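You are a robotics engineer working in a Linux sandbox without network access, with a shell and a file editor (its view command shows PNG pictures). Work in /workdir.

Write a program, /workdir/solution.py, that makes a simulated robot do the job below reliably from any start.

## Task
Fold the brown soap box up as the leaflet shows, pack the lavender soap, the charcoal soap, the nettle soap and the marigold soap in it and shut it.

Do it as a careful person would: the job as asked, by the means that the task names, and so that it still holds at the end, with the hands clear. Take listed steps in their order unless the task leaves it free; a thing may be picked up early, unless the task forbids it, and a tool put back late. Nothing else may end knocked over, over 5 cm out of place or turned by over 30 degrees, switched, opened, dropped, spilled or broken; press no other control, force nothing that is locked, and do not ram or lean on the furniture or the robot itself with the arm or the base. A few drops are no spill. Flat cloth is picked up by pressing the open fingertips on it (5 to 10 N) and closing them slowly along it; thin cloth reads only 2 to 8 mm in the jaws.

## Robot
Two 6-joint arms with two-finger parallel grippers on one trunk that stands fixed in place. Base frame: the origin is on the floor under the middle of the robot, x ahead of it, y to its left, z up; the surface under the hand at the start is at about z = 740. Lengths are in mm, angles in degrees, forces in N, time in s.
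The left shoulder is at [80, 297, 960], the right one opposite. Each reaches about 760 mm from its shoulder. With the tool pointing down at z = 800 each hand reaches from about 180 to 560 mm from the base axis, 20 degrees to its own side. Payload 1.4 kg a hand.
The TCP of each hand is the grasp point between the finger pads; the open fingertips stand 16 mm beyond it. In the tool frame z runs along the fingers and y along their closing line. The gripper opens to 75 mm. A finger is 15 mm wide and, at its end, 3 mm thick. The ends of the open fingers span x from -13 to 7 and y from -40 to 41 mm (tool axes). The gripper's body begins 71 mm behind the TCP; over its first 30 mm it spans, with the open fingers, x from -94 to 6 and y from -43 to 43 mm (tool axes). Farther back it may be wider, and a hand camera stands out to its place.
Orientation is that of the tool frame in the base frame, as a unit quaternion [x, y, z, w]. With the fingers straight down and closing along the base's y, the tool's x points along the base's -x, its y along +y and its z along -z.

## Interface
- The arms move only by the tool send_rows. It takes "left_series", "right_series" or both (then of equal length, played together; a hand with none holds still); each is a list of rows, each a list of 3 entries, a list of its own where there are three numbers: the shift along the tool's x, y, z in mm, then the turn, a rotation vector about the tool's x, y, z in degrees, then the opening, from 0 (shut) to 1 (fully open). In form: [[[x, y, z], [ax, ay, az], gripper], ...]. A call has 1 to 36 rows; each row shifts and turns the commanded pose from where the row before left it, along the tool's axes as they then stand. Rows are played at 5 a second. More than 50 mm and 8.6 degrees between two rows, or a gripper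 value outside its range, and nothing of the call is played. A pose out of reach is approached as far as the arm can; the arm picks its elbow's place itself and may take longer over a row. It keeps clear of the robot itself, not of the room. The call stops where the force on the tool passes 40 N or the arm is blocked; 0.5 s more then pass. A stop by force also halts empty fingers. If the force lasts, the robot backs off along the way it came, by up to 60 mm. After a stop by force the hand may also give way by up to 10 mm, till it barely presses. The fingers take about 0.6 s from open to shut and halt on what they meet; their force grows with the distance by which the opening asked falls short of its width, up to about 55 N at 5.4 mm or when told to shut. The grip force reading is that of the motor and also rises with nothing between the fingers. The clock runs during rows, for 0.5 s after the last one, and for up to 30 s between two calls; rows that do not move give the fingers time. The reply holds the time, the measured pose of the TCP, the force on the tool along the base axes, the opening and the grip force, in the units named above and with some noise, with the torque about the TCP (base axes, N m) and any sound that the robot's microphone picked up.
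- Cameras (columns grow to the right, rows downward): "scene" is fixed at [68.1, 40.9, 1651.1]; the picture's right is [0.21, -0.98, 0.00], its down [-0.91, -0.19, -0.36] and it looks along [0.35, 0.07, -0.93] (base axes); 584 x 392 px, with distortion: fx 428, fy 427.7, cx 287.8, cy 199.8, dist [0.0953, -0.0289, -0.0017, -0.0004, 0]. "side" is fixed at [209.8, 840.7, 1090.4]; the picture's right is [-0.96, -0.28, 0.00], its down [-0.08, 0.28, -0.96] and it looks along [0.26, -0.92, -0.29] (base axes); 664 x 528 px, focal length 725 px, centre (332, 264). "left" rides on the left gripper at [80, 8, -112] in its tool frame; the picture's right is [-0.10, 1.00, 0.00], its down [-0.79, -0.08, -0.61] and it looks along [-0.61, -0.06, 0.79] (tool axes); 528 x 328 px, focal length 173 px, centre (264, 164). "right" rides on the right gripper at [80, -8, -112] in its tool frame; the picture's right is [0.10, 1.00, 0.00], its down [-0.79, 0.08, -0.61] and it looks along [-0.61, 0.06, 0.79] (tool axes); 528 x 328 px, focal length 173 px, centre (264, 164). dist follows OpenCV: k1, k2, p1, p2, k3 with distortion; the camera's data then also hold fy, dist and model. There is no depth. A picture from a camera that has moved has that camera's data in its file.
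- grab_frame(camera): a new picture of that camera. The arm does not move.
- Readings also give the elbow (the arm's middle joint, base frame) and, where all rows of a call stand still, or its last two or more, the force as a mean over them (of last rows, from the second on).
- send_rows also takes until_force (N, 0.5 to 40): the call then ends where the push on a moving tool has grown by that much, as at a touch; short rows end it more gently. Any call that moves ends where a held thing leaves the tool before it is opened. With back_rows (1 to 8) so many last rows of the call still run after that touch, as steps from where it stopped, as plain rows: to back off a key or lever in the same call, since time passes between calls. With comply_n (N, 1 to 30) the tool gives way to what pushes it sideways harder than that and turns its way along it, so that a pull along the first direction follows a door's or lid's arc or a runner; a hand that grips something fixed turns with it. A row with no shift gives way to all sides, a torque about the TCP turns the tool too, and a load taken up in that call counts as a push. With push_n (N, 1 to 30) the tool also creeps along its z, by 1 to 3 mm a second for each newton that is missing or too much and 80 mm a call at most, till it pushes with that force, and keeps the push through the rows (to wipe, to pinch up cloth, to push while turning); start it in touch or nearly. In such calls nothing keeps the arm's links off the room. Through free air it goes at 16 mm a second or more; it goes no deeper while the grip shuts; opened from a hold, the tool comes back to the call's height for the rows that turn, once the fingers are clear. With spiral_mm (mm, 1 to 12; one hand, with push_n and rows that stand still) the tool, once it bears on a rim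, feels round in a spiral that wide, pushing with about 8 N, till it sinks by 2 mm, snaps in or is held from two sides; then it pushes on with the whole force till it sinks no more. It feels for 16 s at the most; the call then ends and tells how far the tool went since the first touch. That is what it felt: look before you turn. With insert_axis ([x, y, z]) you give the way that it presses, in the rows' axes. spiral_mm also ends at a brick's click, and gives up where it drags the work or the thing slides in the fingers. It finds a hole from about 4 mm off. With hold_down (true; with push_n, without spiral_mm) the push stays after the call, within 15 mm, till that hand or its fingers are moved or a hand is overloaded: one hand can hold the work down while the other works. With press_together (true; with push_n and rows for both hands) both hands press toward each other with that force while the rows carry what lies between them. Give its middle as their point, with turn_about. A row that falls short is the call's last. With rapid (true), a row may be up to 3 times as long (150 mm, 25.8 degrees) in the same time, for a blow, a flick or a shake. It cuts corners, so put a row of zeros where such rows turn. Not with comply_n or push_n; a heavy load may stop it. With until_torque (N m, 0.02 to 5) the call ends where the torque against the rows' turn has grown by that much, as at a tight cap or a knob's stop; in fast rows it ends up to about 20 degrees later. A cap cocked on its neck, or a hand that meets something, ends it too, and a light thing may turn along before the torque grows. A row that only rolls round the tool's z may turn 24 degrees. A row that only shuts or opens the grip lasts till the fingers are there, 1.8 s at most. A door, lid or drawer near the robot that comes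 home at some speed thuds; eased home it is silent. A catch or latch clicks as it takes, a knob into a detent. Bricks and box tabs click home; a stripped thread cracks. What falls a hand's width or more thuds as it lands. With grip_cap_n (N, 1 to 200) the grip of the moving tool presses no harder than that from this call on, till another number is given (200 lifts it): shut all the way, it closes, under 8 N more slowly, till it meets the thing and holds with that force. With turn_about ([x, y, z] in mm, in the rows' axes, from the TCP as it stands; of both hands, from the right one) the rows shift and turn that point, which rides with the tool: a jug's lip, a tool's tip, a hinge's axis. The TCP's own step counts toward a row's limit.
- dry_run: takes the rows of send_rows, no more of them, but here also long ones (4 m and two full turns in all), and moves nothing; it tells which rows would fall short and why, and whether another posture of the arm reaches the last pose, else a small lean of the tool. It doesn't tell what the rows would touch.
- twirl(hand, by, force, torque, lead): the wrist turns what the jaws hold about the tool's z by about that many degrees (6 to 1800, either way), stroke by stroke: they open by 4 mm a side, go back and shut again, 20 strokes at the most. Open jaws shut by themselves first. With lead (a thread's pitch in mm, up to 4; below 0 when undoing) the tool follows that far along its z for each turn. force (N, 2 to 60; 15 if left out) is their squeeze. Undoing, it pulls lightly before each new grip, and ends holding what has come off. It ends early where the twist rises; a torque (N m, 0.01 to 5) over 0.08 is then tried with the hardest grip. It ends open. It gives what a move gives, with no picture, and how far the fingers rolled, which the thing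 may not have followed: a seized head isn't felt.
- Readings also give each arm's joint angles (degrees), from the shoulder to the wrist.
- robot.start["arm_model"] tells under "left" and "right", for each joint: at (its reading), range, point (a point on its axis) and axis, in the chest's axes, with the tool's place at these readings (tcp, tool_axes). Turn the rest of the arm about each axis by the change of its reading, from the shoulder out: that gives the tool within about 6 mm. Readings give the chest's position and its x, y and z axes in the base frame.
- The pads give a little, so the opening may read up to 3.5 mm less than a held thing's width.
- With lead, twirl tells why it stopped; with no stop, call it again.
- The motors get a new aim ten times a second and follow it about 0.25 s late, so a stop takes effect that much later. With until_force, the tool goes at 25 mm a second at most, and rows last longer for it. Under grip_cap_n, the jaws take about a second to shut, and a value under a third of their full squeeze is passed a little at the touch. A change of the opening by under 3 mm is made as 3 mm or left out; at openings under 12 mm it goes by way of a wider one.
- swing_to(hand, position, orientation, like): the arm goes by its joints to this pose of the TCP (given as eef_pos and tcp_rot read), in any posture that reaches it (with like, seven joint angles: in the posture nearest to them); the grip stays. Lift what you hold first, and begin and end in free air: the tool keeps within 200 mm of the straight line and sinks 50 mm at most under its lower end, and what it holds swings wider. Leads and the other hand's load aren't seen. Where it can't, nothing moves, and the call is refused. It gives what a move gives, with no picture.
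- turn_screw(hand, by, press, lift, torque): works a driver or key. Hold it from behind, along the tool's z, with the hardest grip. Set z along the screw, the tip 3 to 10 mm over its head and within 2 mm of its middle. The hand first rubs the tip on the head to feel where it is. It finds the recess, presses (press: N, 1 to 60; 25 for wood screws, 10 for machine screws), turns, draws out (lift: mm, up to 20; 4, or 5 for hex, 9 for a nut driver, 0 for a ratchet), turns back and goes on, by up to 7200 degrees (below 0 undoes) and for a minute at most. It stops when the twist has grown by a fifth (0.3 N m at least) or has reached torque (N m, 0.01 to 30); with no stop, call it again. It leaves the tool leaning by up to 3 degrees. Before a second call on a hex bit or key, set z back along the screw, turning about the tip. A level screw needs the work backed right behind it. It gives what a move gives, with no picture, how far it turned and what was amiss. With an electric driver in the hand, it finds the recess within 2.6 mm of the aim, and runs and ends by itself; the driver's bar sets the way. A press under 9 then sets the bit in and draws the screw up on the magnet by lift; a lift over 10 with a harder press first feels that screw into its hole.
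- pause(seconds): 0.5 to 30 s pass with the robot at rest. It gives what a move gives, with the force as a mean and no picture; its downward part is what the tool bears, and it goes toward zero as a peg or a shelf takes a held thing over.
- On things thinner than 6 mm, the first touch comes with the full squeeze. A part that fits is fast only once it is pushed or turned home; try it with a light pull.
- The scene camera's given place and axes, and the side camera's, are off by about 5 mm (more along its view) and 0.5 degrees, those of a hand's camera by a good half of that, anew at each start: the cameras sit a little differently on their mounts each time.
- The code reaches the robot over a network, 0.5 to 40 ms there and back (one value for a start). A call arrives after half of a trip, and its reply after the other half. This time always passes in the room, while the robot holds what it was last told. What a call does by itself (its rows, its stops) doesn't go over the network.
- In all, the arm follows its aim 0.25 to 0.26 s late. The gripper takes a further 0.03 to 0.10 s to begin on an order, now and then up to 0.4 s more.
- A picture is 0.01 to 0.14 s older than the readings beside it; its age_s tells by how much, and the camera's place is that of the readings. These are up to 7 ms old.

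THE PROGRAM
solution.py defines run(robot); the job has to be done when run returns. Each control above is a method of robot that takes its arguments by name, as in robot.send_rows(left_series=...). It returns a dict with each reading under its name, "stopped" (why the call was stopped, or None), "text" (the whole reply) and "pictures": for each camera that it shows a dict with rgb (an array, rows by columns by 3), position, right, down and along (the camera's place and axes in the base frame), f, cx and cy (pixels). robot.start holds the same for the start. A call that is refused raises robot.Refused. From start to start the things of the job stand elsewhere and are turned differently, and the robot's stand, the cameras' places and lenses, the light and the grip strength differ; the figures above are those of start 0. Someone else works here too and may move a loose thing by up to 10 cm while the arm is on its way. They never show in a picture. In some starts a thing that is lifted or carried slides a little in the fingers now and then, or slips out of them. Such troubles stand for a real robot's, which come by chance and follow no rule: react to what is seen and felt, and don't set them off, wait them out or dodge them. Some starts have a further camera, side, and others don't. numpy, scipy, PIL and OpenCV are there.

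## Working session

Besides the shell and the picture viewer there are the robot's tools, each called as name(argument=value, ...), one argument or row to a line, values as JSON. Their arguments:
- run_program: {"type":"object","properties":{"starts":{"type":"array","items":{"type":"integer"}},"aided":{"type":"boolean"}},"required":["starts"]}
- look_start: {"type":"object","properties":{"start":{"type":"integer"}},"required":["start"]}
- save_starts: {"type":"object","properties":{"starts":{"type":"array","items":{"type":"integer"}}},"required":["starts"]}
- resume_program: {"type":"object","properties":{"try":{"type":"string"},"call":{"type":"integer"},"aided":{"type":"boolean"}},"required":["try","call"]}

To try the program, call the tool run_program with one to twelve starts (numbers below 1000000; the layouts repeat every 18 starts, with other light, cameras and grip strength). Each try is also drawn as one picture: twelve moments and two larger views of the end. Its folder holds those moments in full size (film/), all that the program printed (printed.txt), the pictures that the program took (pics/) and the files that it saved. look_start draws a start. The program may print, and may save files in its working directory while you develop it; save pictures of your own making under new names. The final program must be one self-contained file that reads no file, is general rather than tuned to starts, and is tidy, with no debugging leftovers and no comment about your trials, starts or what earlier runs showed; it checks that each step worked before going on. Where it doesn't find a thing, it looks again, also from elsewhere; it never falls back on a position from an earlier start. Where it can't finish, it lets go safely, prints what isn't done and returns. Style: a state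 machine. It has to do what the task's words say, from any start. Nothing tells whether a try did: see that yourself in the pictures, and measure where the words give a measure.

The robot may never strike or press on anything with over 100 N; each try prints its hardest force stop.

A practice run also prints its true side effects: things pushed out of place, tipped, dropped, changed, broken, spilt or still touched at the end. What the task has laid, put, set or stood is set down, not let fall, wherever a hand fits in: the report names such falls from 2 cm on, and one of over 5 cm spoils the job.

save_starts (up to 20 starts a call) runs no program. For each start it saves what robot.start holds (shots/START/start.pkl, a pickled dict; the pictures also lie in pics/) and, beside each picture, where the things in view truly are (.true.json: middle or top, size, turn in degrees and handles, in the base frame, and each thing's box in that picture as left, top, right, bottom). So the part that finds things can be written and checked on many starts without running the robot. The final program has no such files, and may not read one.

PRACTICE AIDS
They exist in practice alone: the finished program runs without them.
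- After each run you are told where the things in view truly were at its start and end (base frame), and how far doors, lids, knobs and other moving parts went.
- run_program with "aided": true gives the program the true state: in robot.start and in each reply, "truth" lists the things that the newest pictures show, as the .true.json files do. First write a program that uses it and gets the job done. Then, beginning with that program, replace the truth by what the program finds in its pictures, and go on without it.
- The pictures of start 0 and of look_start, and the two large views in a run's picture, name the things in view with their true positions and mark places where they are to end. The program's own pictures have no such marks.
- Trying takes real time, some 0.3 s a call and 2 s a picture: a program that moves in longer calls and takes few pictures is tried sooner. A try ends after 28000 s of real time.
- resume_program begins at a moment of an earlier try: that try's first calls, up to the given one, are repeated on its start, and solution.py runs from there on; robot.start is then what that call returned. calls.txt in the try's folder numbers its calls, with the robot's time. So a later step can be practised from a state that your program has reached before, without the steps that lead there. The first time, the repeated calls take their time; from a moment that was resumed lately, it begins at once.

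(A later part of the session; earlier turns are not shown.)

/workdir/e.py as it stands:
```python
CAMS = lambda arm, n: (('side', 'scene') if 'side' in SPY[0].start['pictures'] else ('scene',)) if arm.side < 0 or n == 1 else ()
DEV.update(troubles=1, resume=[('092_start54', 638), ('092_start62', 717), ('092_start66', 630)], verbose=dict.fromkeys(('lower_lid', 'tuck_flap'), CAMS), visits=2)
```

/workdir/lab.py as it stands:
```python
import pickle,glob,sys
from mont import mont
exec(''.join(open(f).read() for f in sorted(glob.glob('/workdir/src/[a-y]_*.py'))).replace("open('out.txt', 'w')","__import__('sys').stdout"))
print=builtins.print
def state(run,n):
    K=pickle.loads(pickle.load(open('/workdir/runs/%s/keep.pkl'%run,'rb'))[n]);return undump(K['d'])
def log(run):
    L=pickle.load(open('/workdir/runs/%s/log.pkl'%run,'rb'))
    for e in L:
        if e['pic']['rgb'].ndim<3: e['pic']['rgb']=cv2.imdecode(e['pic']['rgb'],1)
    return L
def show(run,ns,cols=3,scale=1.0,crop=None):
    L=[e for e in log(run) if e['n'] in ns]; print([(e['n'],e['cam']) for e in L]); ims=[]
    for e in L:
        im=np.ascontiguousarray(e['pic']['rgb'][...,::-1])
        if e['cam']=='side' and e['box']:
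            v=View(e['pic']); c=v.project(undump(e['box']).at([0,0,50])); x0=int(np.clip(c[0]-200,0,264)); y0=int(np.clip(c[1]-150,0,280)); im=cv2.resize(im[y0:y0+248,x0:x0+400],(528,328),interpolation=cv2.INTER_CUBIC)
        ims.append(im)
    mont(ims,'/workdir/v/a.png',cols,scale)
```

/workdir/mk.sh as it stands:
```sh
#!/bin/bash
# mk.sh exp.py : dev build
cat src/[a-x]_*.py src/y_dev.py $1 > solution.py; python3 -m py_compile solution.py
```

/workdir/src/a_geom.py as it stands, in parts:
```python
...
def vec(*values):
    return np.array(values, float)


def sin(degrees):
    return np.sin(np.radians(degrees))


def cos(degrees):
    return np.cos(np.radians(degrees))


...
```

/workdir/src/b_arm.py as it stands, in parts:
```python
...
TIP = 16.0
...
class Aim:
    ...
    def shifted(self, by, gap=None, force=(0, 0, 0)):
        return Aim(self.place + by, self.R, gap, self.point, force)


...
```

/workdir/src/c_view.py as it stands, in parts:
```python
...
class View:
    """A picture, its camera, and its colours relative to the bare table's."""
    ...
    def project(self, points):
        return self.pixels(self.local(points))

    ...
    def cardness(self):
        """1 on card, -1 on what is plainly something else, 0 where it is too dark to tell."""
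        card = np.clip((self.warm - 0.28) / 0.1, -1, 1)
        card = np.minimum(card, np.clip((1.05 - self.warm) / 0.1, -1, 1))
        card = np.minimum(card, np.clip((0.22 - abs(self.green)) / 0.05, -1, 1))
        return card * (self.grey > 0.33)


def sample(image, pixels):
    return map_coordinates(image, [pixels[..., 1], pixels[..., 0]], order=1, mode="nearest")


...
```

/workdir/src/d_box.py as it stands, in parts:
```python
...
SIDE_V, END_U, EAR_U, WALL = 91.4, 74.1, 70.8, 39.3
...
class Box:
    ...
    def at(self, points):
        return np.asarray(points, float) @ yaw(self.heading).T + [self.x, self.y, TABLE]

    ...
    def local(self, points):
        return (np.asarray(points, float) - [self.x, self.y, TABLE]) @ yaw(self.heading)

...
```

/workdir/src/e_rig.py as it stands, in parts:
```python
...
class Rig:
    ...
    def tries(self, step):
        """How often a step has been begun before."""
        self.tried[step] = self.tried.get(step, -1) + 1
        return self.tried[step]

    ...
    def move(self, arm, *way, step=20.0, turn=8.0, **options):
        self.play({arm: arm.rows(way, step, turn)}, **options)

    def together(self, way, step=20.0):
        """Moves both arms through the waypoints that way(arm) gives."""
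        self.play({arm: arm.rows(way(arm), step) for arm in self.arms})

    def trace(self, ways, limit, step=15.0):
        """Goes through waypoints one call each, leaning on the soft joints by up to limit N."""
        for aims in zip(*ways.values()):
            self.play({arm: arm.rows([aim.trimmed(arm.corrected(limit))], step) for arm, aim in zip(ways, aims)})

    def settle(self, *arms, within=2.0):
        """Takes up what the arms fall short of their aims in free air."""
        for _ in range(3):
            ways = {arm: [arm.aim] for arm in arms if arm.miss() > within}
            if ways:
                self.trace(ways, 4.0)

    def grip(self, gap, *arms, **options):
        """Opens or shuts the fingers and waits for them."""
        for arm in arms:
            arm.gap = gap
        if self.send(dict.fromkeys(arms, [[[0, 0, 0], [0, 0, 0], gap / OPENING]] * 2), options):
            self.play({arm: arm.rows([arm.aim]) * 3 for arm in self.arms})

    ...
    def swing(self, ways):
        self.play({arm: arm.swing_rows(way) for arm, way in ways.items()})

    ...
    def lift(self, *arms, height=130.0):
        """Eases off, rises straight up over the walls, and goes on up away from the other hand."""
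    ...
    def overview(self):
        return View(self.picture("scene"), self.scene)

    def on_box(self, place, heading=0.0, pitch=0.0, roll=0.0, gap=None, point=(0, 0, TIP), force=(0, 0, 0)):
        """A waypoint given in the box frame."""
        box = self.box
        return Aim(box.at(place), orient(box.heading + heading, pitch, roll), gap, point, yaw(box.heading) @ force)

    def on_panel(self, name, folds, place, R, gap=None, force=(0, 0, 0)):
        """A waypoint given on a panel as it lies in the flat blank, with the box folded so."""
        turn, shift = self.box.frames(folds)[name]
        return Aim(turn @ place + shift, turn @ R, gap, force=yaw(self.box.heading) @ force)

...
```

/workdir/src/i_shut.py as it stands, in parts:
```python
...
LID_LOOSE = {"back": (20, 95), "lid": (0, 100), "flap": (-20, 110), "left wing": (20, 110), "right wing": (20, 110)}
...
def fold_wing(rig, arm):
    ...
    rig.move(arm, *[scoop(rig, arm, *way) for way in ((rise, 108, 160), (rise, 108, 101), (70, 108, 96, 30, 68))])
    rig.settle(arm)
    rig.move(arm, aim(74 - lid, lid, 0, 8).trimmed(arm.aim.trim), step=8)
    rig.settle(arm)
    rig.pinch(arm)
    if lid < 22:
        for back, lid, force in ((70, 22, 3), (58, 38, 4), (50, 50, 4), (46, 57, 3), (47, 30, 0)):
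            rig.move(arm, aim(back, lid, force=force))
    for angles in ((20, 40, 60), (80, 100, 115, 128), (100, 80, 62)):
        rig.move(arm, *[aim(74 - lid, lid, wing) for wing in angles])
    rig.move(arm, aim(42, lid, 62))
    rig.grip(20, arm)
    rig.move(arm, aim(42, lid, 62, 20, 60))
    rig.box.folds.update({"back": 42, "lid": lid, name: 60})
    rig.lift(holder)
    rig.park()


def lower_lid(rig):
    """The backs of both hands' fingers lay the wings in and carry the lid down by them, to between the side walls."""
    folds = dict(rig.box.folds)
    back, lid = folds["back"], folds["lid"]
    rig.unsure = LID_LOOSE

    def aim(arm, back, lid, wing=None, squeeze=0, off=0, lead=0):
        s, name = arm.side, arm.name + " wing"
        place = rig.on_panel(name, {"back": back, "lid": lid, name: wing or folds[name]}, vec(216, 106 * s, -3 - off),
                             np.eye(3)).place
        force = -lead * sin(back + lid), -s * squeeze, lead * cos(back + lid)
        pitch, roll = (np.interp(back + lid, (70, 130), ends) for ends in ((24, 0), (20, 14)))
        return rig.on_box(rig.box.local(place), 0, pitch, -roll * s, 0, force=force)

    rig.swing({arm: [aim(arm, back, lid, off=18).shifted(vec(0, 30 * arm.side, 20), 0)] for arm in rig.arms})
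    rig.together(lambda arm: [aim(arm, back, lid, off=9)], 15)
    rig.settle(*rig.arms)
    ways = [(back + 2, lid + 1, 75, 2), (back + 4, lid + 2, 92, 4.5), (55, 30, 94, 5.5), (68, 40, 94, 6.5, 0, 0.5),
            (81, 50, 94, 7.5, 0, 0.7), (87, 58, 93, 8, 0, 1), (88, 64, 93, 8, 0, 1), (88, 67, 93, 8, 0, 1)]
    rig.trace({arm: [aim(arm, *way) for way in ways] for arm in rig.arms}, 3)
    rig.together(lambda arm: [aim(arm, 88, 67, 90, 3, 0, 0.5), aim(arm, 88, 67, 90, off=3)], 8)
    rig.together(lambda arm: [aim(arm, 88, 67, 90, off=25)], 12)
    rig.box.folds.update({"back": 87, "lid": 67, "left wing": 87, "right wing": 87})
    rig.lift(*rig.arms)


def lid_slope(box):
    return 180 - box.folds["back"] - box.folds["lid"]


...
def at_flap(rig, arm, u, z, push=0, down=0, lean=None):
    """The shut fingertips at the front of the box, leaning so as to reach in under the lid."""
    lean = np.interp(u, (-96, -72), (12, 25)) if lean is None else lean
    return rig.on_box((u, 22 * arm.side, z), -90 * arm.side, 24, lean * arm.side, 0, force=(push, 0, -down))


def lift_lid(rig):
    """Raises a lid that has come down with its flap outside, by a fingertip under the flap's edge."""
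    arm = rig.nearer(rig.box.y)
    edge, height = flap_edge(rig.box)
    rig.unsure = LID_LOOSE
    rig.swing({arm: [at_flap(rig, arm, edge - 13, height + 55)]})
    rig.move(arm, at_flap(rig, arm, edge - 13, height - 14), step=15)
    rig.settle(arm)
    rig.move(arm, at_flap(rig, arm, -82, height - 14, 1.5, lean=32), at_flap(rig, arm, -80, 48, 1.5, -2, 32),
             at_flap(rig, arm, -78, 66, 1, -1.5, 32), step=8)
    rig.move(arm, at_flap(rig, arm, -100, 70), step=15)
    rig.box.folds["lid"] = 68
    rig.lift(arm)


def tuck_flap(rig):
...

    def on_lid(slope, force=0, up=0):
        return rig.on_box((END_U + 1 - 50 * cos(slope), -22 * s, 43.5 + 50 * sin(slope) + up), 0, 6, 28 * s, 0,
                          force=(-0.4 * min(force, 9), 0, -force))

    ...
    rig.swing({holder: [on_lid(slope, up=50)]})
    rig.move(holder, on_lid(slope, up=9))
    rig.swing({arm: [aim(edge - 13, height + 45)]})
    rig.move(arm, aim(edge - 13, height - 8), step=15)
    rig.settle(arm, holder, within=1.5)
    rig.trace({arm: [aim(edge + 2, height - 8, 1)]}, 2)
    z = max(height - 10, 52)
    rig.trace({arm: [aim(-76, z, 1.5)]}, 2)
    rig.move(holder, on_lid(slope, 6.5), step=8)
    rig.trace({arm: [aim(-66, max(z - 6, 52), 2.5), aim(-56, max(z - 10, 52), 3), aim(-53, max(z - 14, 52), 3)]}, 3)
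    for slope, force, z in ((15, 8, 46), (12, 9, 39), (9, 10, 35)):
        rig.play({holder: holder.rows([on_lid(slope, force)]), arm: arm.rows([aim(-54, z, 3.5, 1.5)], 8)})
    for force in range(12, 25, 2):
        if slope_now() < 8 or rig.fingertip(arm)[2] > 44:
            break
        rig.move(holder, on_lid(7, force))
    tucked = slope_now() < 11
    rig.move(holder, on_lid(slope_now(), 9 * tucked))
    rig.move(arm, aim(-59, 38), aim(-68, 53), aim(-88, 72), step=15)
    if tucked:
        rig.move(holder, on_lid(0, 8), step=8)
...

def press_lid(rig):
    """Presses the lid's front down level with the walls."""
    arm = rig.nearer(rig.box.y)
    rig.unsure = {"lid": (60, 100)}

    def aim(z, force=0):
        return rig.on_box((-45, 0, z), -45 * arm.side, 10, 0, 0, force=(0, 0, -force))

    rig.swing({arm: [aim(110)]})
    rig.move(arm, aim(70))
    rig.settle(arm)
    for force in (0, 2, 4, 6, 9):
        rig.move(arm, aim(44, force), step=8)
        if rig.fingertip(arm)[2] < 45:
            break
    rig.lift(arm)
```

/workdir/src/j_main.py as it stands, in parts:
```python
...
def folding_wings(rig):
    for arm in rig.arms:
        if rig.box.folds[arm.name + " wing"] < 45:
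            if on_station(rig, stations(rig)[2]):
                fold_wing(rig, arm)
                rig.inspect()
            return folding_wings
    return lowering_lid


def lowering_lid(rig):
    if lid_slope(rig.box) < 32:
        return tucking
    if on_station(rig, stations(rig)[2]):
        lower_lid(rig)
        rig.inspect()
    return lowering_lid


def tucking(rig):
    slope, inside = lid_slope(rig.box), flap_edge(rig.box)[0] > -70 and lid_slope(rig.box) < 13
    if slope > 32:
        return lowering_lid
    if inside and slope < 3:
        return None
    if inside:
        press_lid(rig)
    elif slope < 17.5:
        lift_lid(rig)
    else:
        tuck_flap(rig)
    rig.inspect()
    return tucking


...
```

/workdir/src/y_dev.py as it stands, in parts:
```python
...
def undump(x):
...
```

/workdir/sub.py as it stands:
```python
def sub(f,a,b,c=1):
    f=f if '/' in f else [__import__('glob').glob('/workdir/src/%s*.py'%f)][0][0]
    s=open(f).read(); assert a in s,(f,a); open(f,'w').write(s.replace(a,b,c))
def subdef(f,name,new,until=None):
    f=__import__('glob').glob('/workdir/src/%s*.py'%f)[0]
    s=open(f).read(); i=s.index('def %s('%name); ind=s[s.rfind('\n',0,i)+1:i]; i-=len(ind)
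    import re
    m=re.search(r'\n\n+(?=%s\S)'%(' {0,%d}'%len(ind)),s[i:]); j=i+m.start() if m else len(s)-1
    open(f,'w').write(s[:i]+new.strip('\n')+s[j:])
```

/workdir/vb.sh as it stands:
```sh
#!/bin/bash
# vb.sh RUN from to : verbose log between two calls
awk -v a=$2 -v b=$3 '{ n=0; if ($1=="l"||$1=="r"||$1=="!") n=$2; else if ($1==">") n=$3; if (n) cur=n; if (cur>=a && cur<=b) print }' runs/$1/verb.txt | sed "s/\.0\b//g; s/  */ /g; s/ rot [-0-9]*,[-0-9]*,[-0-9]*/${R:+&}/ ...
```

View /workdir/v/a.png

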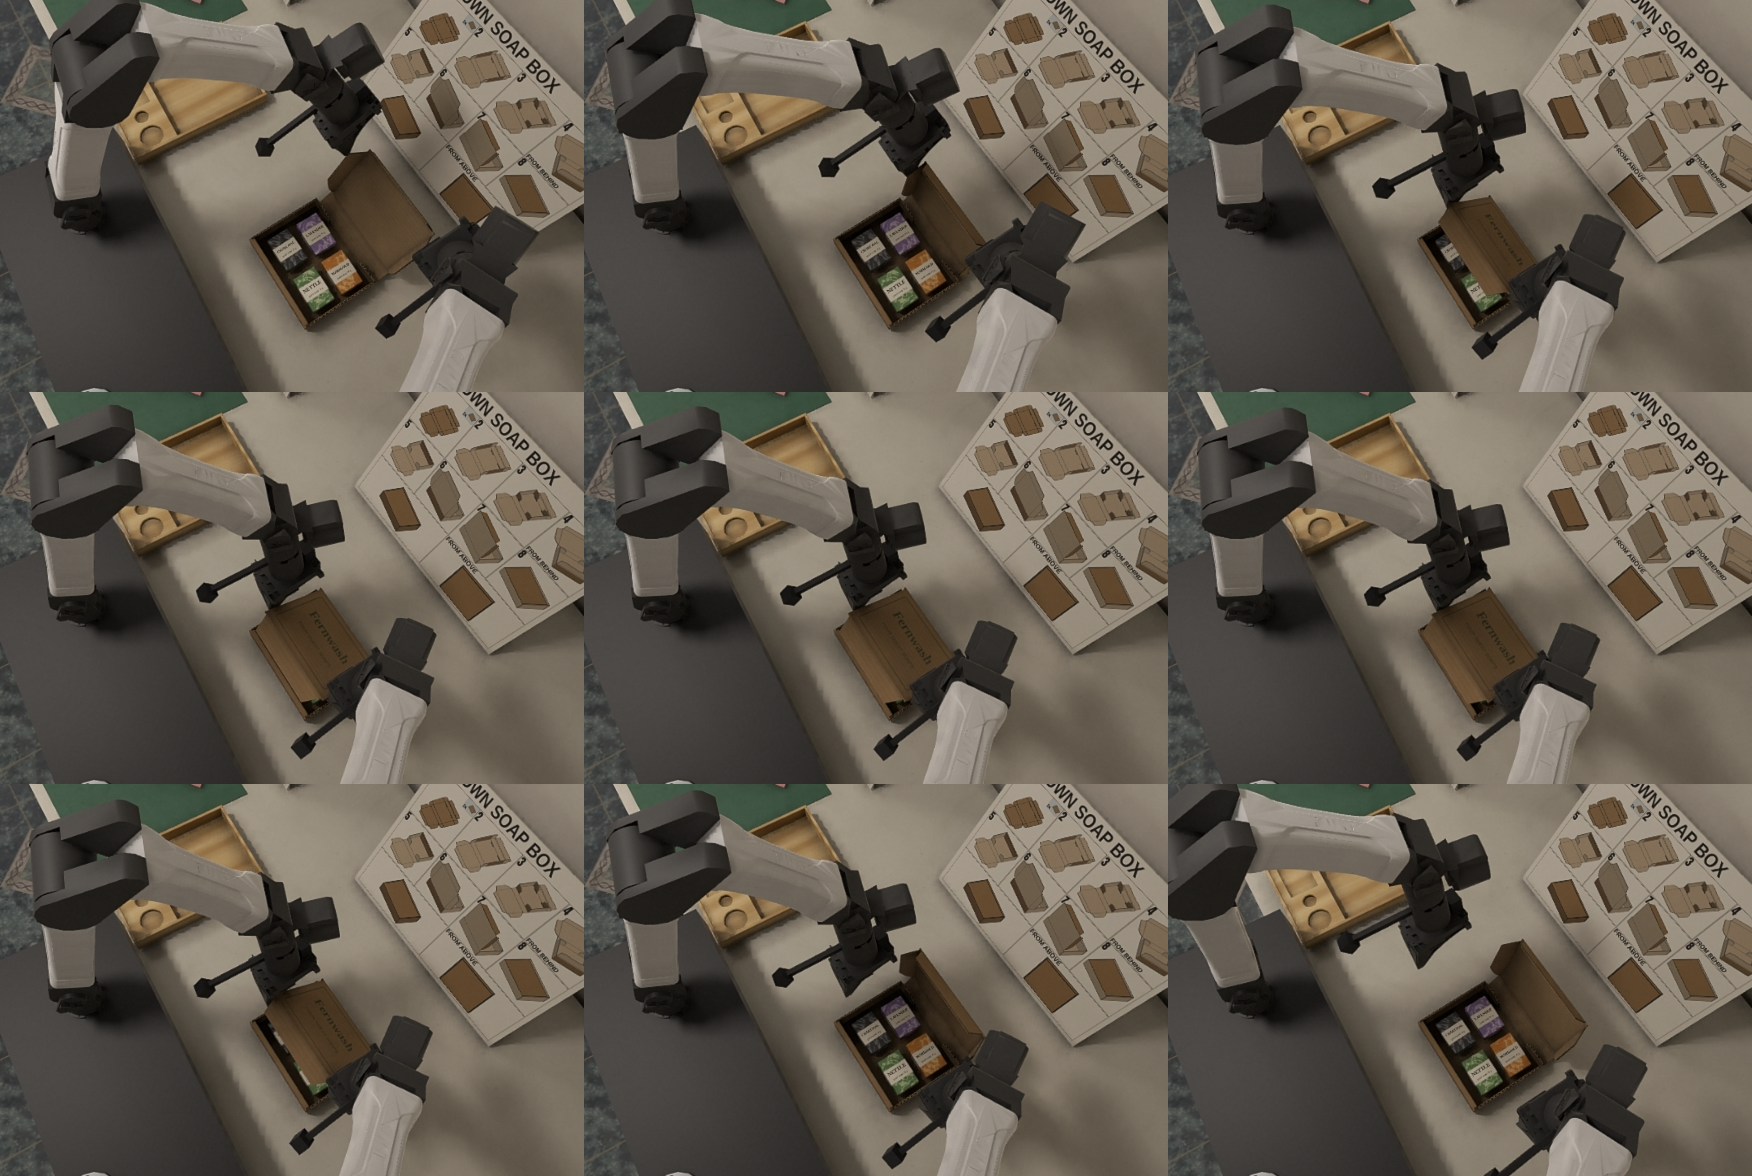

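```bash
cd /workdir; for x in "63 683 734" "65 777 827" "57 744 770"; do set -- $x; echo "=== $1"; W=90 ./vb.sh 092_start$1 $2 $3 | grep -v "130 tip"; done
```

```text
=== 63
 > tuck_flap 683
 r 684 28,-22,111 tip 29,-25,111 F -7,-4,0 w0 
 r 685 28,-22,70 tip 30,-22,72 F 0,-1,3 w0 
 l 686 -93,22,117 tip -94,23,120 F -2,1,1 w0 
 l 687 -93,22,64 tip -95,22,66 F -1,0,0 w0 
 l 688 -93,22,64 tip -95,24,62 F -2,1,2 w0 
 r 688 28,-22,70 tip 28,-22,70 F 1,0,1 w0 
 l 689 -93,22,64 tip -92,21,65 F 2,-3,-2 w0 
 l 690 -93,22,64 tip -92,21,64 F 2,-2,0 w0 
 l 691 -78,22,64 1,0,0 tip -76,21,65 F 1,-1,3 w0 
 l 692 -76,22,62 2,0,0 tip -75,22,65 F 0,1,1 w0 
 r 693 28,-22,61 -3,0,-6 tip 26,-23,66 F -4,-3,10 w0 
 l 694 -66,22,56 3,0,0 tip -70,23,53 F -3,0,0 w0 
 l 695 -56,22,52 3,0,0 tip -66,22,50 F -8,3,3 w0 
 l 696 -53,22,52 3,0,0 tip -59,24,50 F -9,1,6 w0 
 r 697 27,-22,56 -3,0,-8 tip 31,-23,65 F 4,-2,13 w0 
 l 697 -54,22,46 4,0,-2 tip -60,25,50 F -5,1,8 w0 
 r 698 26,-22,54 -4,0,-9 tip 31,-23,64 F 5,-3,14 w0 
 l 698 -54,22,39 4,0,-2 tip -60,25,49 F -12,7,17 w0 
 r 699 26,-22,51 -4,0,-10 tip 30,-24,63 F 0,-5,16 w0 
 l 699 -54,22,35 4,0,-2 tip -59,24,49 F -11,6,19 w0 
 r 700 29,-22,64 tip 39,-21,70 F -3,-3,0 w0 
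 l 701 -88,22,72 tip -90,24,70 F -1,0,-2 w0 
 T 376,4,-1 T=92 I=87 FL=61 
 > tuck_flap 708
 r 709 29,-22,112 tip 28,-23,112 F 5,2,1 w0 
 r 710 29,-22,71 tip 29,-21,73 F 1,-2,2 w0 
 l 711 -88,22,115 tip -90,22,117 F -1,3,1 w0 
 l 712 -88,22,62 tip -89,22,64 F 0,0,2 w0 
 l 713 -88,22,62 tip -88,22,63 F 1,-1,2 w0 
 r 713 29,-22,71 tip 28,-22,70 F 0,0,0 w0 
 l 714 -73,22,62 1,0,0 tip -72,22,62 F -3,3,2 w0 
 l 715 -76,22,60 2,0,0 tip -72,22,62 F 0,0,-1 w0 
 r 716 29,-22,62 -3,0,-6 tip 25,-22,66 F 1,0,9 w0 
 l 717 -66,22,54 2,0,0 tip -68,22,53 F -3,0,1 w0 
 l 718 -56,22,52 3,0,0 tip -60,22,48 F -2,0,2 w0 
 l 719 -53,22,52 3,0,0 tip -58,23,48 F -7,4,-1 w0 
 r 720 27,-22,56 -3,0,-8 tip 23,-22,61 F 0,-2,11 w0 
 l 720 -54,22,46 3,0,-2 tip -60,24,41 F -3,-1,0 w0 
 r 721 26,-22,54 -4,0,-9 tip 22,-23,60 F 1,0,12 w0 
 l 721 -54,22,39 3,0,-2 tip -57,23,38 F -1,-2,1 w0 
 r 722 26,-22,51 -4,0,-10 tip 22,-22,59 F 2,-2,14 w0 
 l 722 -54,22,35 3,0,-2 tip -56,23,36 F -3,1,2 w0 
 r 723 25,-22,50 -4,0,-12 tip 19,-24,52 F 3,-1,13 w0 
 r 724 25,-22,50 -4,0,-14 tip 19,-24,51 F 5,-1,17 w0 
 r 725 26,-22,50 -4,0,-9 tip 19,-23,53 F 5,0,10 w0 
 l 726 -88,22,72 tip -90,25,71 F -3,2,-1 w0 
 r 727 25,-22,44 -3,0,-8 tip 7,-24,40 F 1,-1,9 w0 
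 T 368,5,-1 B=88 L=95 FL=92 
END 734 t 1124.5 real 1681.75 clicks 2
=== 65
 > tuck_flap 777
 l 778 28,22,109 tip 28,24,111 F -7,5,0 w0 
 l 779 28,22,68 tip 29,21,71 F 0,1,2 w0 
 r 780 -93,-22,109 tip -91,-20,113 F 1,-1,1 w0 
 r 781 -93,-22,56 tip -91,-19,59 F 4,1,1 w0 
 r 782 -93,-22,56 tip -94,-23,56 F -1,1,1 w0 
 l 782 28,22,68 tip 27,22,66 F -2,2,1 w0 
 l 783 28,22,68 tip 27,22,66 F -6,5,0 w0 
 l 784 28,22,68 tip 28,22,67 F 6,-4,-2 w0 
 r 785 -78,-22,56 1,0,0 tip -77,-21,58 F -4,-3,2 w0 
 r 786 -76,-22,54 2,0,0 tip -76,-21,56 F -1,-2,1 w0 
 l 787 28,22,59 -3,0,-6 tip 24,21,64 F 1,2,8 w0 
 r 788 -66,-22,52 3,0,0 tip -70,-22,50 F -4,0,2 w0 
 r 789 -56,-22,52 3,0,0 tip -68,-22,50 F -7,0,1 w0 
 r 790 -53,-22,52 3,0,0 tip -57,-25,50 F -13,-5,6 w0 
 l 791 27,22,56 -3,0,-8 tip 31,22,64 F 4,2,12 w0 
 r 791 -54,-22,46 4,0,-2 tip -58,-25,49 F -6,-3,7 w0 
 l 792 26,22,54 -4,0,-9 tip 31,22,63 F 4,3,13 w0 
 r 792 -54,-22,39 4,0,-2 tip -58,-25,49 F -10,-6,16 w0 
 l 793 26,22,51 -4,0,-10 tip 31,22,62 F 5,3,17 w0 
 r 793 -54,-22,35 4,0,-2 tip -58,-25,48 F -14,-7,23 w0 
 l 794 29,22,63 tip 44,21,69 F 5,-3,0 w0 
 r 795 -88,-22,72 tip -88,-20,71 F -1,0,-2 w0 
 T 385,-39,5 FL=62 
 > tuck_flap 802
 l 803 28,22,111 tip 30,24,111 F -9,6,0 w0 
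 l 804 28,22,70 tip 32,21,73 F 1,0,2 w0 
 r 805 -88,-22,112 tip -86,-20,115 F 0,0,1 w0 
 r 806 -88,-22,59 tip -87,-20,63 F 1,0,2 w0 
 r 807 -88,-22,59 tip -89,-21,59 F 0,0,1 w0 
 l 807 28,22,70 tip 28,22,68 F 2,-2,2 w0 
 r 808 -73,-22,59 1,0,0 tip -72,-20,62 F 1,-1,1 w0 
 r 809 -76,-22,57 2,0,0 tip -71,-21,61 F -3,-1,-3 w0 
 l 810 28,22,61 -3,0,-6 tip 24,22,65 F 3,-1,8 w0 
 r 811 -66,-22,52 2,0,0 tip -66,-21,52 F -1,0,1 w0 
 r 812 -56,-22,52 3,0,0 tip -60,-21,50 F 1,2,-2 w0 
 r 813 -53,-22,52 3,0,0 tip -57,-22,49 F -6,-1,-1 w0 
 l 814 27,22,56 -3,0,-8 tip 20,22,59 F -3,3,11 w0 
 r 814 -54,-22,46 4,0,-2 tip -60,-23,42 F -2,0,-1 w0 
 l 815 26,22,54 -4,0,-9 tip 19,22,57 F -3,4,11 w0 
 r 815 -54,-22,39 4,0,-2 tip -57,-23,38 F -6,-2,0 w0 
 l 816 26,22,51 -4,0,-10 tip 18,22,55 F 3,1,12 w0 
 r 816 -54,-22,35 4,0,-2 tip -55,-22,34 F -3,0,0 w0 
 l 817 25,22,50 -4,0,-12 tip 17,23,51 F 0,2,12 w0 
 l 818 25,22,50 -4,0,-9 tip 18,22,52 F 3,0,10 w0 
 r 819 -88,-22,72 tip -89,-21,72 F -2,0,-4 w0 
 l 820 25,22,44 -3,0,-8 tip 6,26,38 F -3,3,9 w0 
 T 378,-40,4 B=90 L=93 FL=87 
END 827 t 1253 real 1862.78 clicks 2
=== 57
 > tuck_flap 744
 l 745 32,22,118 tip 31,24,120 F -3,2,2 w0 
 l 746 32,22,78 tip 33,22,80 F 4,-1,0 w0 
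 r 747 -84,-22,144 tip -83,-22,145 F 1,2,2 w0 
 r 748 -84,-22,91 tip -84,-22,92 F 0,0,2 w0 
 r 749 -84,-22,91 tip -85,-23,91 F 0,1,0 w0 
 l 749 32,22,78 tip 32,22,78 F 3,-1,2 w0 
 r 750 -69,-22,91 1,0,0 tip -67,-21,93 F -2,-3,2 w0 
 r 751 -76,-22,89 2,0,0 tip -70,-22,90 F 1,1,-2 w0 
 l 752 32,22,68 -3,0,-6 tip 28,23,72 F -3,2,8 w0 
 r 753 -66,-22,83 2,0,0 tip -71,-23,80 F -3,-2,0 w0 
 r 754 -56,-22,79 3,0,0 tip -63,-26,72 F -5,-6,-2 w0 
 r 755 -53,-22,75 3,0,0 tip -59,-27,71 F -6,-1,0 w0 
 l 756 27,22,56 -3,0,-8 tip 25,22,61 F 4,1,9 w0 
 r 756 -54,-22,46 4,0,-2 tip -57,-27,43 F -3,0,1 w0 
 l 757 26,22,54 -4,0,-9 tip 25,22,59 F 4,0,12 w0 
 r 757 -54,-22,39 4,0,-2 tip -54,-27,38 F -3,0,1 w0 
 l 758 26,22,51 -4,0,-10 tip 22,23,54 F 3,1,12 w0 
 r 758 -54,-22,35 4,0,-2 tip -52,-27,36 F -3,1,4 w0 
 l 759 25,22,50 -4,0,-12 tip 22,23,52 F 4,0,14 w0 
 l 760 25,22,50 -4,0,-14 tip 22,23,52 F 1,2,18 w0 
 l 761 25,22,50 -4,0,-16 tip 21,23,51 F -2,3,18 w0 
 l 762 25,22,50 -4,0,-18 tip 22,23,51 F 1,1,18 w0 
 l 763 25,22,50 -4,0,-20 tip 22,23,51 F 1,1,17 w0 
 l 764 25,22,50 -4,0,-22 tip 22,23,51 F 3,1,18 w0 
 l 765 25,22,50 -4,0,-24 tip 22,23,51 F 0,2,18 w0 
 l 766 26,22,51 -4,0,-9 tip 22,22,53 F 7,0,8 w0 
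 r 767 -88,-22,72 tip -88,-23,70 F 1,-1,0 w0 
 l 768 25,22,44 -3,0,-8 tip 10,23,39 F 0,0,8 w0 
 T 352,-33,-6 B=90 L=92 FL=88 ERR LW-17
END 775 t 1134.2 real 1710.03 clicks 2
```

```bash
cd /workdir; ls -d runs/07[89]* runs/080* runs/08[4-6]*; for d in runs/079* runs/080*; do echo == $d; grep -n "LF=\|> fold_wing" $d/verb.txt | sed 's/rot [-0-9,]* //' | cut -c1-170 | head -24; done; grep -A1 "> fold_wing" runs/092_*/out.txt runs/087_*/out.txt | grep " T " | cut -c6-100
```

```text
runs/078_start17
runs/079_start17
runs/080_start17
runs/084_start19
runs/085_start19
runs/086_start19
== runs/079_start17
2: > fold_wing 547 left
6:  l 553 81,94,101  tip 107,109,106 F 4,4,1 w75.0 [BW=59 LLW=-0 L=2 LF=64 box=351,-20,741/0/0]
15:  l 572 105,82,105  tip 105,81,107 F -4,10,-2 w3.4 [BW=64 LLW=122 L=3 LF=60 box=349,-19,743/0/1]
16:  l 574 104,89,105  tip 106,93,103 F 0,1,-3 w2.1 [BW=60 LLW=63 L=8 LF=53 box=349,-19,741/1/0]
23: > fold_wing 589 right
33:  r 608 106,-82,104  tip 110,-83,108 F -3,-11,2 w2.2 [BW=64 L=8 LF=24 RLW=126]
34:  r 610 106,-89,104  tip 111,-90,108 F -3,-1,-1 w1.9 [BW=63 L=10 LF=48 RLW=63]
43:  r 629 227,-28,114  tip 232,-27,119 F -1,-1,0 w31.8 [BW=36 LF=58]
44:  r 631 227,-28,114  tip 231,-27,114 F 4,1,2 w31.8 [BW=35 LF=67]
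45:  r 633 227,-28,114  tip 229,-27,114 F 13,4,2 w31.8 [LF=70]
46:  r 635 71,-28,192  tip 77,-27,189 F 12,5,3 w31.8 [BW=81 L=7 LF=65]
47:  r 637 67,-28,186 0,0,-2 tip 68,-27,187 F -2,0,1 w31.8 [BW=83 L=9 LF=68]
48:  r 639 66,-28,177 0,0,-4 tip 65,-27,182 F -4,-3,5 w31.8 [BW=82 L=10 LF=92]
49:  r 641 68,-28,169 0,0,-5 tip 67,-29,177 F -1,-1,10 w31.8 [BW=78 L=15 LF=114]
50:  r 643 80,-28,156 0,0,-4 tip 81,-27,154 F 1,1,6 w24.0 [BW=28 L=75 LF=98]
51:  r 645 77,-28,144 0,0,-2 tip 69,-28,140 F 0,0,5 w17.1 [BW=11 L=97 LF=92]
52:  r 647 82,-28,144  tip 81,-28,149 F 5,2,4 w0.0 [L=92 LF=69]
67:  l 677 131,144,125  tip 128,145,124 F -7,1,0 w0.0 [BW=23 L=48 LF=64 box=364,-23,741/-1/0]
83:  l 693 -14,88,69 -1,-5,-1 tip -14,82,74 F 2,1,1 w0.0 [LBE=97 LLW=90 LS=92 L=70 LF=63 RBE=95 RLW=102 RS=91 box=340,-28,741/1/0]
== runs/080_start17
2: > fold_wing 547 left
10:  l 561 106,93,104  tip 105,83,114 F -2,0,2 w7.8 [BW=73 LLW=2 L=5 LF=64 box=354,-23,741/-2/0]
19:  l 580 114,82,98  tip 113,78,98 F -6,11,2 w3.4 [BW=56 LLW=124 L=11 LF=59 box=352,-21,741/-1/0]
21:  l 584 124,89,93  tip 120,90,93 F -6,2,2 w2.1 [BW=47 L=17 LF=57]
27: > fold_wing 597 right
43:  r 628 114,-82,98  tip 117,-83,101 F -3,-8,2 w2.1 [BW=45 LBE=89 L=28 LF=27 RLW=126]
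44:  r 630 114,-89,98  tip 118,-90,101 F -3,-1,2 w1.9 [BW=43 L=30 LF=49 RLW=63]
86:  r 691 -79,-20,63 1,0,0 tip -73,-19,65 F -2,-1,4 w0.0 [BW=84 L=73 LF=60]
87:  r 693 -76,-20,61 2,0,0 tip -72,-18,62 F 0,-1,2 w0.0 [LF=66]
88:  l 695 36,28,58 -2,0,-7 tip 34,30,64 F 2,0,10 w0.0 [LF=64]
89:  r 697 -66,-20,58 2,0,0 tip -68,-19,57 F -2,2,1 w0.0 [L=74 LF=73]
90:  r 699 -56,-20,55 3,0,0 tip -59,-19,51 F -7,-3,2 w0.0 [LF=92]
91:  r 701 -54,-20,52 3,0,0 tip -56,-20,50 F -4,0,-1 w0.0 [LF=96 box=353,-22,741/0/0]
92:  l 703 35,28,54 -3,0,-9 tip 32,30,59 F 2,1,10 w0.0 [L=78 LF=98]
94:  l 705 34,28,52 -3,0,-10 tip 31,30,57 F -1,3,14 w0.0 [BW=85 L=80 LF=106]
96:  l 707 34,28,50 -3,0,-11 tip 30,31,56 F 0,2,13 w0.0 [L=81 LF=110]
98:  l 709 33,28,49 -3,0,-13 tip 30,31,54 F 3,0,16 w0.0 [LLW=87 L=83 LF=112 RLW=87]
101:  r 713 -88,-20,72  tip -85,-19,67 F 1,1,-2 w0.0 [BW=91 L=92 LF=88 box=347,-22,741/-2/0]
092_start54/out.txt-   T 364,62,4 L=22 FL=47 LW=63  
092_start54/out.txt-   T 364,61,4 RW=62  
092_start55/out.txt-   T 363,4,3 B=42 L=21 FL=45 LW=61  
092_start55/out.txt-   T 363,4,2 RW=61  
092_start57/out.txt-   T 358,7,-5 B=42 L=24 FL=54 LW=62  
092_start57/out.txt-   T 354,5,-7 FL=48 RW=59  
092_start60/out.txt-   T 363,-58,2 L=21 FL=54 LW=62  
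092_start60/out.txt-   T 363,-58,2 FL=50 LW=54 RW=62  
092_start61/out.txt-   T 360,-5,5 L=21 FL=47 LW=63  
092_start61/out.txt-   T 360,-5,5 RW=62  
092_start62/out.txt-   T 367,-19,-0 L=23 LW=62  
092_start62/out.txt-   T 367,-19,-0 RW=62  
092_start63/out.txt-   T 362,9,-0 L=23 FL=48 LW=62  
092_start63/out.txt-   T 361,8,-1 RW=62  
092_start65/out.txt-   T 361,-46,2 L=26 FL=50 LW=63  
092_start65/out.txt-   T 361,-46,2 L=17 RW=63  
092_start66/out.txt-   T 362,15,-1 L=30 FL=46 LW=63  
092_start66/out.txt-   T 362,15,-1 RW=64  
092_start67/out.txt-   T 367,27,-1 B=41 L=24 LW=62  
092_start67/out.txt-   T 363,25,-3 FL=47 RW=61  
092_start70/out.txt-   T 363,4,1 B=42 L=22 FL=50 LW=62  
092_start70/out.txt-   T 361,3,-0 RW=62  
087_start22/out.txt-   T 364,-0,1 L=25 FL=42 LW=63  
087_start22/out.txt-   T 361,-2,-1 FL=48 RW=61  
087_start28/out.txt-   T 367,2,1 L=22 FL=53 LW=63  
087_start28/out.txt-   T 366,2,-0 FL=45 RW=62  
087_start30/out.txt-   T 362,17,-0 L=25 FL=47 LW=64  
087_start30/out.txt-   T 358,15,-3 B=41 FL=43 RW=59  
087_start41/out.txt-   T 365,-11,0 B=44 L=17 FL=54 LW=62  
087_start41/out.txt-   T 363,-12,-1 B=41 L=25 FL=50 LW=56 RW=62  
```

```bash
cd /workdir; export OMP_NUM_THREADS=1; cat src/c_view.py | sed -n 1,75p; python3 - <<'EOF'
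from lab import *
import glob
for d in sorted(glob.glob('runs/092_start*'))+['runs/094_start54','runs/087_start22','runs/087_start28','runs/087_start41']:
    L=[e for e in log(d[5:]) if e['cam']=='scene']; e=L[-1]
    v=View(e['pic'],e['scene']); b=undump(e['box'])
    P=b.at([(u,w,42) for u in range(-50,61,5) for w in range(-75,76,5)])
    c=sample(np.float32(v.cardness()),v.project(P))
    print(d[5:],'%.2f'%(c>0).mean(),'L=%.0f'%e['T']['lid']['now'] if 'lid' in e['T'] else '')
EOF
```

```text
# ---------------------------------------------------------------- pictures

def camera_axes(picture):
    axes = np.column_stack([picture[key] for key in ("right", "down", "along")])
    return Rotation.from_matrix(axes).as_matrix()


class View:
    """A picture, its camera, and its colours relative to the bare table's."""

    def __init__(self, picture, place=None):
        self.picture = picture
        self.position, self.axes = place or (np.array(picture["position"], float), camera_axes(picture))
        rgb = cv2.GaussianBlur(np.asarray(picture["rgb"], np.float32), (0, 0), 0.6) + 4
        self.height, self.width = rgb.shape[:2]
        grey = rgb.mean(2)
        warm = np.log(rgb[..., 0] / rgb[..., 2])
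        green = np.log(rgb[..., 1] / np.sqrt(rgb[..., 0] * rgb[..., 2]))
        bright = grey > np.percentile(grey, 50)
        counts, edges = np.histogram(warm[bright], np.arange(-0.5, 1.5, 0.02))
        counts = counts * (edges[:-1] < np.percentile(warm[bright], 45))
        table = bright & (abs(warm - edges[np.convolve(counts, np.ones(5), "same").argmax()] - 0.01) < 0.08)
        self.grey = grey / np.median(grey[table])
        self.warm = warm - np.median(warm[table])
        self.green = green - np.median(green[table])

    def local(self, points):
        return (np.asarray(points, float) - self.position) @ self.axes

    def pixels(self, local):
        """Pixels of points given in the camera's axes."""
        c = self.picture
        depth = np.maximum(local[..., 2], 1.0)
        x, y = local[..., 0] / depth, local[..., 1] / depth
        if c.get("dist") is not None:
            k1, k2, p1, p2, k3 = c["dist"]
            r2 = np.minimum(x * x + y * y, 1.5)
            gain = 1 + k1 * r2 + k2 * r2 ** 2 + k3 * r2 ** 3
            x, y = (x * gain + 2 * p1 * x * y + p2 * (r2 + 2 * x * x),
                    y * gain + p1 * (r2 + 2 * y * y) + 2 * p2 * x * y)
        return np.stack([c["f"] * x + c["cx"], c.get("fy", c["f"]) * y + c["cy"]], -1)

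    def project(self, points):
        return self.pixels(self.local(points))

    def shows(self, pixels, border=3):
        x, y = pixels[..., 0], pixels[..., 1]
        return (x > border) & (x < self.width - 1 - border) & (y > border) & (y < self.height - 1 - border)

    def plan(self, image, xs, ys, z):
        """An image laid out on the level z: rows go along x, columns along y."""
        points = np.stack(np.broadcast_arrays(xs[:, None], ys[None], z), -1)
        pixels = self.project(points).astype(np.float32)
        return cv2.remap(image.astype(np.float32), pixels[..., 0], pixels[..., 1], cv2.INTER_LINEAR)

    def cardness(self):
        """1 on card, -1 on what is plainly something else, 0 where it is too dark to tell."""
        card = np.clip((self.warm - 0.28) / 0.1, -1, 1)
        card = np.minimum(card, np.clip((1.05 - self.warm) / 0.1, -1, 1))
        card = np.minimum(card, np.clip((0.22 - abs(self.green)) / 0.05, -1, 1))
        return card * (self.grey > 0.33)


def sample(image, pixels):
    return map_coordinates(image, [pixels[..., 1], pixels[..., 0]], order=1, mode="nearest")


def peak(strength, places):
    """Place and height of each row's strongest response, between the samples."""
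    best = strength.argmax(1)
    near = np.clip(best[:, None] + np.arange(-2, 3), 0, len(places) - 1)
    weight = np.take_along_axis(strength, near, 1).clip(1e-6) ** 2
    return (weight * places[near]).sum(1) / weight.sum(1), strength.max(1)

092_start54 0.10 L=31
092_start55 0.11 L=37
092_start56 0.97 L=0
092_start57 1.00 L=92
092_start60 0.20 L=36
092_start61 0.15 L=33
092_start62 0.18 L=34
092_start63 1.00 L=95
092_start65 1.00 L=93
092_start66 0.14 L=32
092_start67 0.18 L=33
092_start70 1.00 L=94
094_start54 1.00 L=67
087_start22 1.00 L=93
087_start28 1.00 L=94
087_start41 1.00 L=93
```

```bash
cd /workdir; export OMP_NUM_THREADS=1; python3 - <<'EOF'
from sub import *
subdef('i_', 'lower_lid', '''
def lower_lid(rig):
    """The backs of both hands' fingers lay the wings in and carry the lid down by them, to between the side walls."""
    folds = dict(rig.box.folds)
    back, lid, low = folds["back"], folds["lid"], 72 + 2 * min(rig.tries("lower"), 2)
    rig.unsure = LID_LOOSE

    def aim(arm, back, lid, wing=None, squeeze=0, off=0, lead=0):
        s, name = arm.side, arm.name + " wing"
        place = rig.on_panel(name, {"back": back, "lid": lid, name: wing or folds[name]}, vec(225, 102 * s, -3 - off),
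                             np.eye(3)).place
        force = -lead * sin(back + lid), -s * squeeze, lead * cos(back + lid)
        pitch, roll = (np.interp(back + lid, (70, 130), ends) for ends in ((24, 0), (20, 14)))
        return rig.on_box(rig.box.local(place), 0, pitch, -roll * s, 0, (0, 0, TIP - 10), force)

    rig.swing({arm: [aim(arm, back, lid, off=22).shifted(vec(0, 30 * arm.side, 20), 0)] for arm in rig.arms})
    rig.together(lambda arm: [aim(arm, back, lid, off=13)], 15)
    rig.settle(*rig.arms)
    ways = [(back + 2, lid + 1, 75, 2, 1), (back + 4, lid + 2, 92, 4.5), (56, max(30, lid), 94, 5.5),
            (70, 40, 94, 6.5, 0, 0.5), (83, 48, 94, 7.5, 0, 0.7), (88, 57, 93, 8, 0, 1), (88, low - 5, 93, 8, 0, 1),
            (88, low, 93, 8, 0, 1)]
    rig.trace({arm: [aim(arm, *way) for way in ways] for arm in rig.arms}, 3)
    rig.together(lambda arm: [aim(arm, 88, low, 90, 3, 0, 0.5), aim(arm, 88, low, 90, off=4)], 8)
    rig.together(lambda arm: [aim(arm, 88, low, 90, off=25)], 12)
    rig.box.folds.update({"back": 87, "lid": low, "left wing": 87, "right wing": 87})
    rig.lift(*rig.arms)
''')
sub('i_', '''(80, 100, 115, 128), (100, 80, 62)):''', '''(80, 100, 114), (95, 75, 55)):''')
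sub('i_', '''    rig.move(arm, aim(42, lid, 62))
    rig.grip(20, arm)
    rig.move(arm, aim(42, lid, 62, 20, 60))
    rig.box.folds.update({"back": 42, "lid": lid, name: 60})''', '''    rig.move(arm, aim(42, lid, 55))
    rig.grip(20, arm)
    rig.move(arm, aim(42, lid, 55, 20, 60))
    rig.box.folds.update({"back": 42, "lid": lid, name: 55})''')
sub('i_', '''at_flap(rig, arm, -78, 66, 1, -1.5, 32), step=8)
    rig.move(arm, at_flap(rig, arm, -100, 70), step=15)
    rig.box.folds["lid"] = 68''', '''at_flap(rig, arm, -78, 59, 1, -1, 32), step=8)
    rig.move(arm, at_flap(rig, arm, -100, 60), step=15)
    rig.box.folds["lid"] = 72''')
sub('i_', '''    def on_lid(slope, force=0, up=0):
        return rig.on_box((END_U + 1 - 50 * cos(slope), -22 * s, 43.5 + 50 * sin(slope) + up), 0, 6, 28 * s, 0,
                          force=(-0.4 * min(force, 9), 0, -force))''', '''    def on_lid(slope, force=0, up=0):
        return rig.on_box((END_U + 1 - 50 * cos(slope), -22 * s, 43.5 + 50 * sin(slope) + up), 0, 6, 28 * s, 0,
                          force=(-min(0.7 * force, 4), 0, -force))''')
sub('i_', '''on_lid(slope, 6.5), step=8)''', '''on_lid(slope, 6), step=8)''')
sub('i_', '''range(12, 25, 2)''', '''range(12, 23, 2)''')
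sub('i_', '''def press_lid(rig):''', '''def is_covered(rig):
    """Whether only card is to be seen from above where the soaps lie."""
    view = rig.overview()
    top = rig.box.at([(u, v, 42) for u in range(-50, 61, 5) for v in range(-75, 76, 5)])
    return (sample(view.cardness(), view.project(top)) > 0).mean() > 0.7


def press_lid(rig):''')
sub('j_', '''wing"] < 45:''', '''wing"] < 40:''')
sub('j_', '''lid_slope(rig.box) < 32:''', '''lid_slope(rig.box) < 40:''')
sub('j_', '''    if slope > 32:
        return lowering_lid
    if inside and slope < 3:
        return None
    if inside:
        press_lid(rig)
    elif slope < 17.5:''', '''    if slope > 40:
        return lowering_lid
    if not is_covered(rig):
        rig.box.folds.update({"back": 42, "lid": 35, "left wing": 58, "right wing": 58})
        rig.unsure = LID_LOOSE
    elif inside and slope < 3:
        return None
    elif inside:
        press_lid(rig)
    elif slope < 15:''')
EOF
./mk.sh e.py
```

```text
(no output)
```

resume_program(
  try="092_start54",
  call=638,
  aided=true,
)

```text
start 54: the program ran to its end; ended at 1066 s after 96 calls; force stops 0; side effects: none; picture: runs/095_start54/film.png
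truly, at the start (base frame, mm): brown soap box middle [325.0, 96.0, 741.0], turned -82.0 degrees; lavender soap middle [343.0, 277.0, 752.0], turned 17.0 degrees; brown soap box inside top [326.0, 96.0, 743.0], turned -82.0 degrees; charcoal soap middle [444.0, 305.0, 752.0], turned -85.0 degrees; nettle soap middle [276.0, -133.0, 752.0], turned -134.0 degrees; marigold soap middle [426.0, -130.0, 752.0], turned 116.0 degrees; brown soap box right front ear middle [247.0, -28.0, 741.0], turned to 0.0 degrees (shut 90.0, open 0.0); brown soap box right side middle [341.0, -14.0, 741.0], turned to 0.0 degrees (shut 90.0, open 0.0); brown soap box front wall middle [232.0, 82.0, 741.0], turned to -0.0 degrees (shut 90.0, open 0.0); brown soap box wall top middle [209.0, 79.0, 741.0], turned to 0.0 degrees (shut 90.0, open 0.0); brown soap box inner wall middle [187.0, 75.0, 741.0], turned to 0.0 degrees (shut 90.0, open 0.0); brown soap box right back ear middle [433.0, 0.0, 741.0], turned to 0.0 degrees (shut 90.0, open 0.0); brown soap box left side middle [308.0, 206.0, 741.0], turned to 0.0 degrees (shut 90.0, open 0.0); brown soap box left front ear middle [214.0, 192.0, 741.0], turned to 0.0 degrees (shut 90.0, open 0.0); brown soap box back wall middle [417.0, 110.0, 741.0], turned to -0.0 degrees (shut 90.0, open 0.0); brown soap box left back ear middle [400.0, 219.0, 741.0], turned to 0.0 degrees (shut 90.0, open 0.0)
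truly, at the end (base frame, mm): brown soap box middle [338.0, 62.0, 741.0], turned -88.0 degrees; lavender soap middle [372.0, 103.0, 755.0], turned -88.0 degrees; brown soap box inside top [339.0, 62.0, 743.0], turned -88.0 degrees; charcoal soap middle [310.0, 104.0, 755.0], turned -87.0 degrees; nettle soap middle [314.0, 18.0, 755.0], turned -88.0 degrees; marigold soap middle [374.0, 19.0, 755.0], turned -89.0 degrees; brown soap box left side middle [335.0, 154.0, 761.0], turned to 89.3 degrees (shut 90.0, open 0.0); gift crate middle [308.0, 500.0, 756.0], turned -90.0 degrees; brown soap box left lid wing middle [338.0, 150.0, 763.0], turned to 87.1 degrees (shut 90.0, open 0.0); brown soap box left back ear middle [406.0, 134.0, 761.0], turned to 89.6 degrees (shut 90.0, open 0.0); brown soap box wall top middle [267.0, 60.0, 781.0], turned to 84.4 degrees (shut 90.0, open 0.0); brown soap box lid middle [343.0, 63.0, 777.0], turned to 92.6 degrees (shut 90.0, open 0.0); brown soap box inner wall middle [270.0, 60.0, 762.0], turned to 94.5 degrees (shut 90.0, open 0.0); brown soap box front wall middle [263.0, 60.0, 761.0], turned to 89.2 degrees (shut 90.0, open 0.0); brown soap box lid flap middle [274.0, 61.0, 759.0], turned to 87.7 degrees (shut 90.0, open 0.0); brown soap box back wall middle [412.0, 65.0, 761.0], turned to 90.1 degrees (shut 90.0, open 0.0)
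truly, parts that move: brown soap box right front ear turns from 90 (shut) to 0 (open) degrees: 0 at the start, 0 to 0 on the way, 0 at the end; brown soap box right side turns from 90 (shut) to 0 (open) degrees: 0 at the start, 0 to 89.8 on the way, 89.7 at the end; brown soap box front wall turns from 90 (shut) to 0 (open) degrees: -0 at the start, -0 to 89.2 on the way, 89.2 at the end; brown soap box wall top turns from 90 (shut) to 0 (open) degrees: 0 at the start, 0 to 84.4 on the way, 84.4 at the end; brown soap box inner wall turns from 90 (shut) to 0 (open) degrees: 0 at the start, 0 to 94.5 on the way, 94.5 at the end; brown soap box right back ear turns from 90 (shut) to 0 (open) degrees: 0 at the start, 0 to 91.5 on the way, 91.5 at the end; brown soap box left side turns from 90 (shut) to 0 (open) degrees: 0 at the start, 0 to 89.4 on the way, 89.3 at the end; brown soap box left front ear turns from 90 (shut) to 0 (open) degrees: 0 at the start, 0 to 0 on the way, 0 at the end
```

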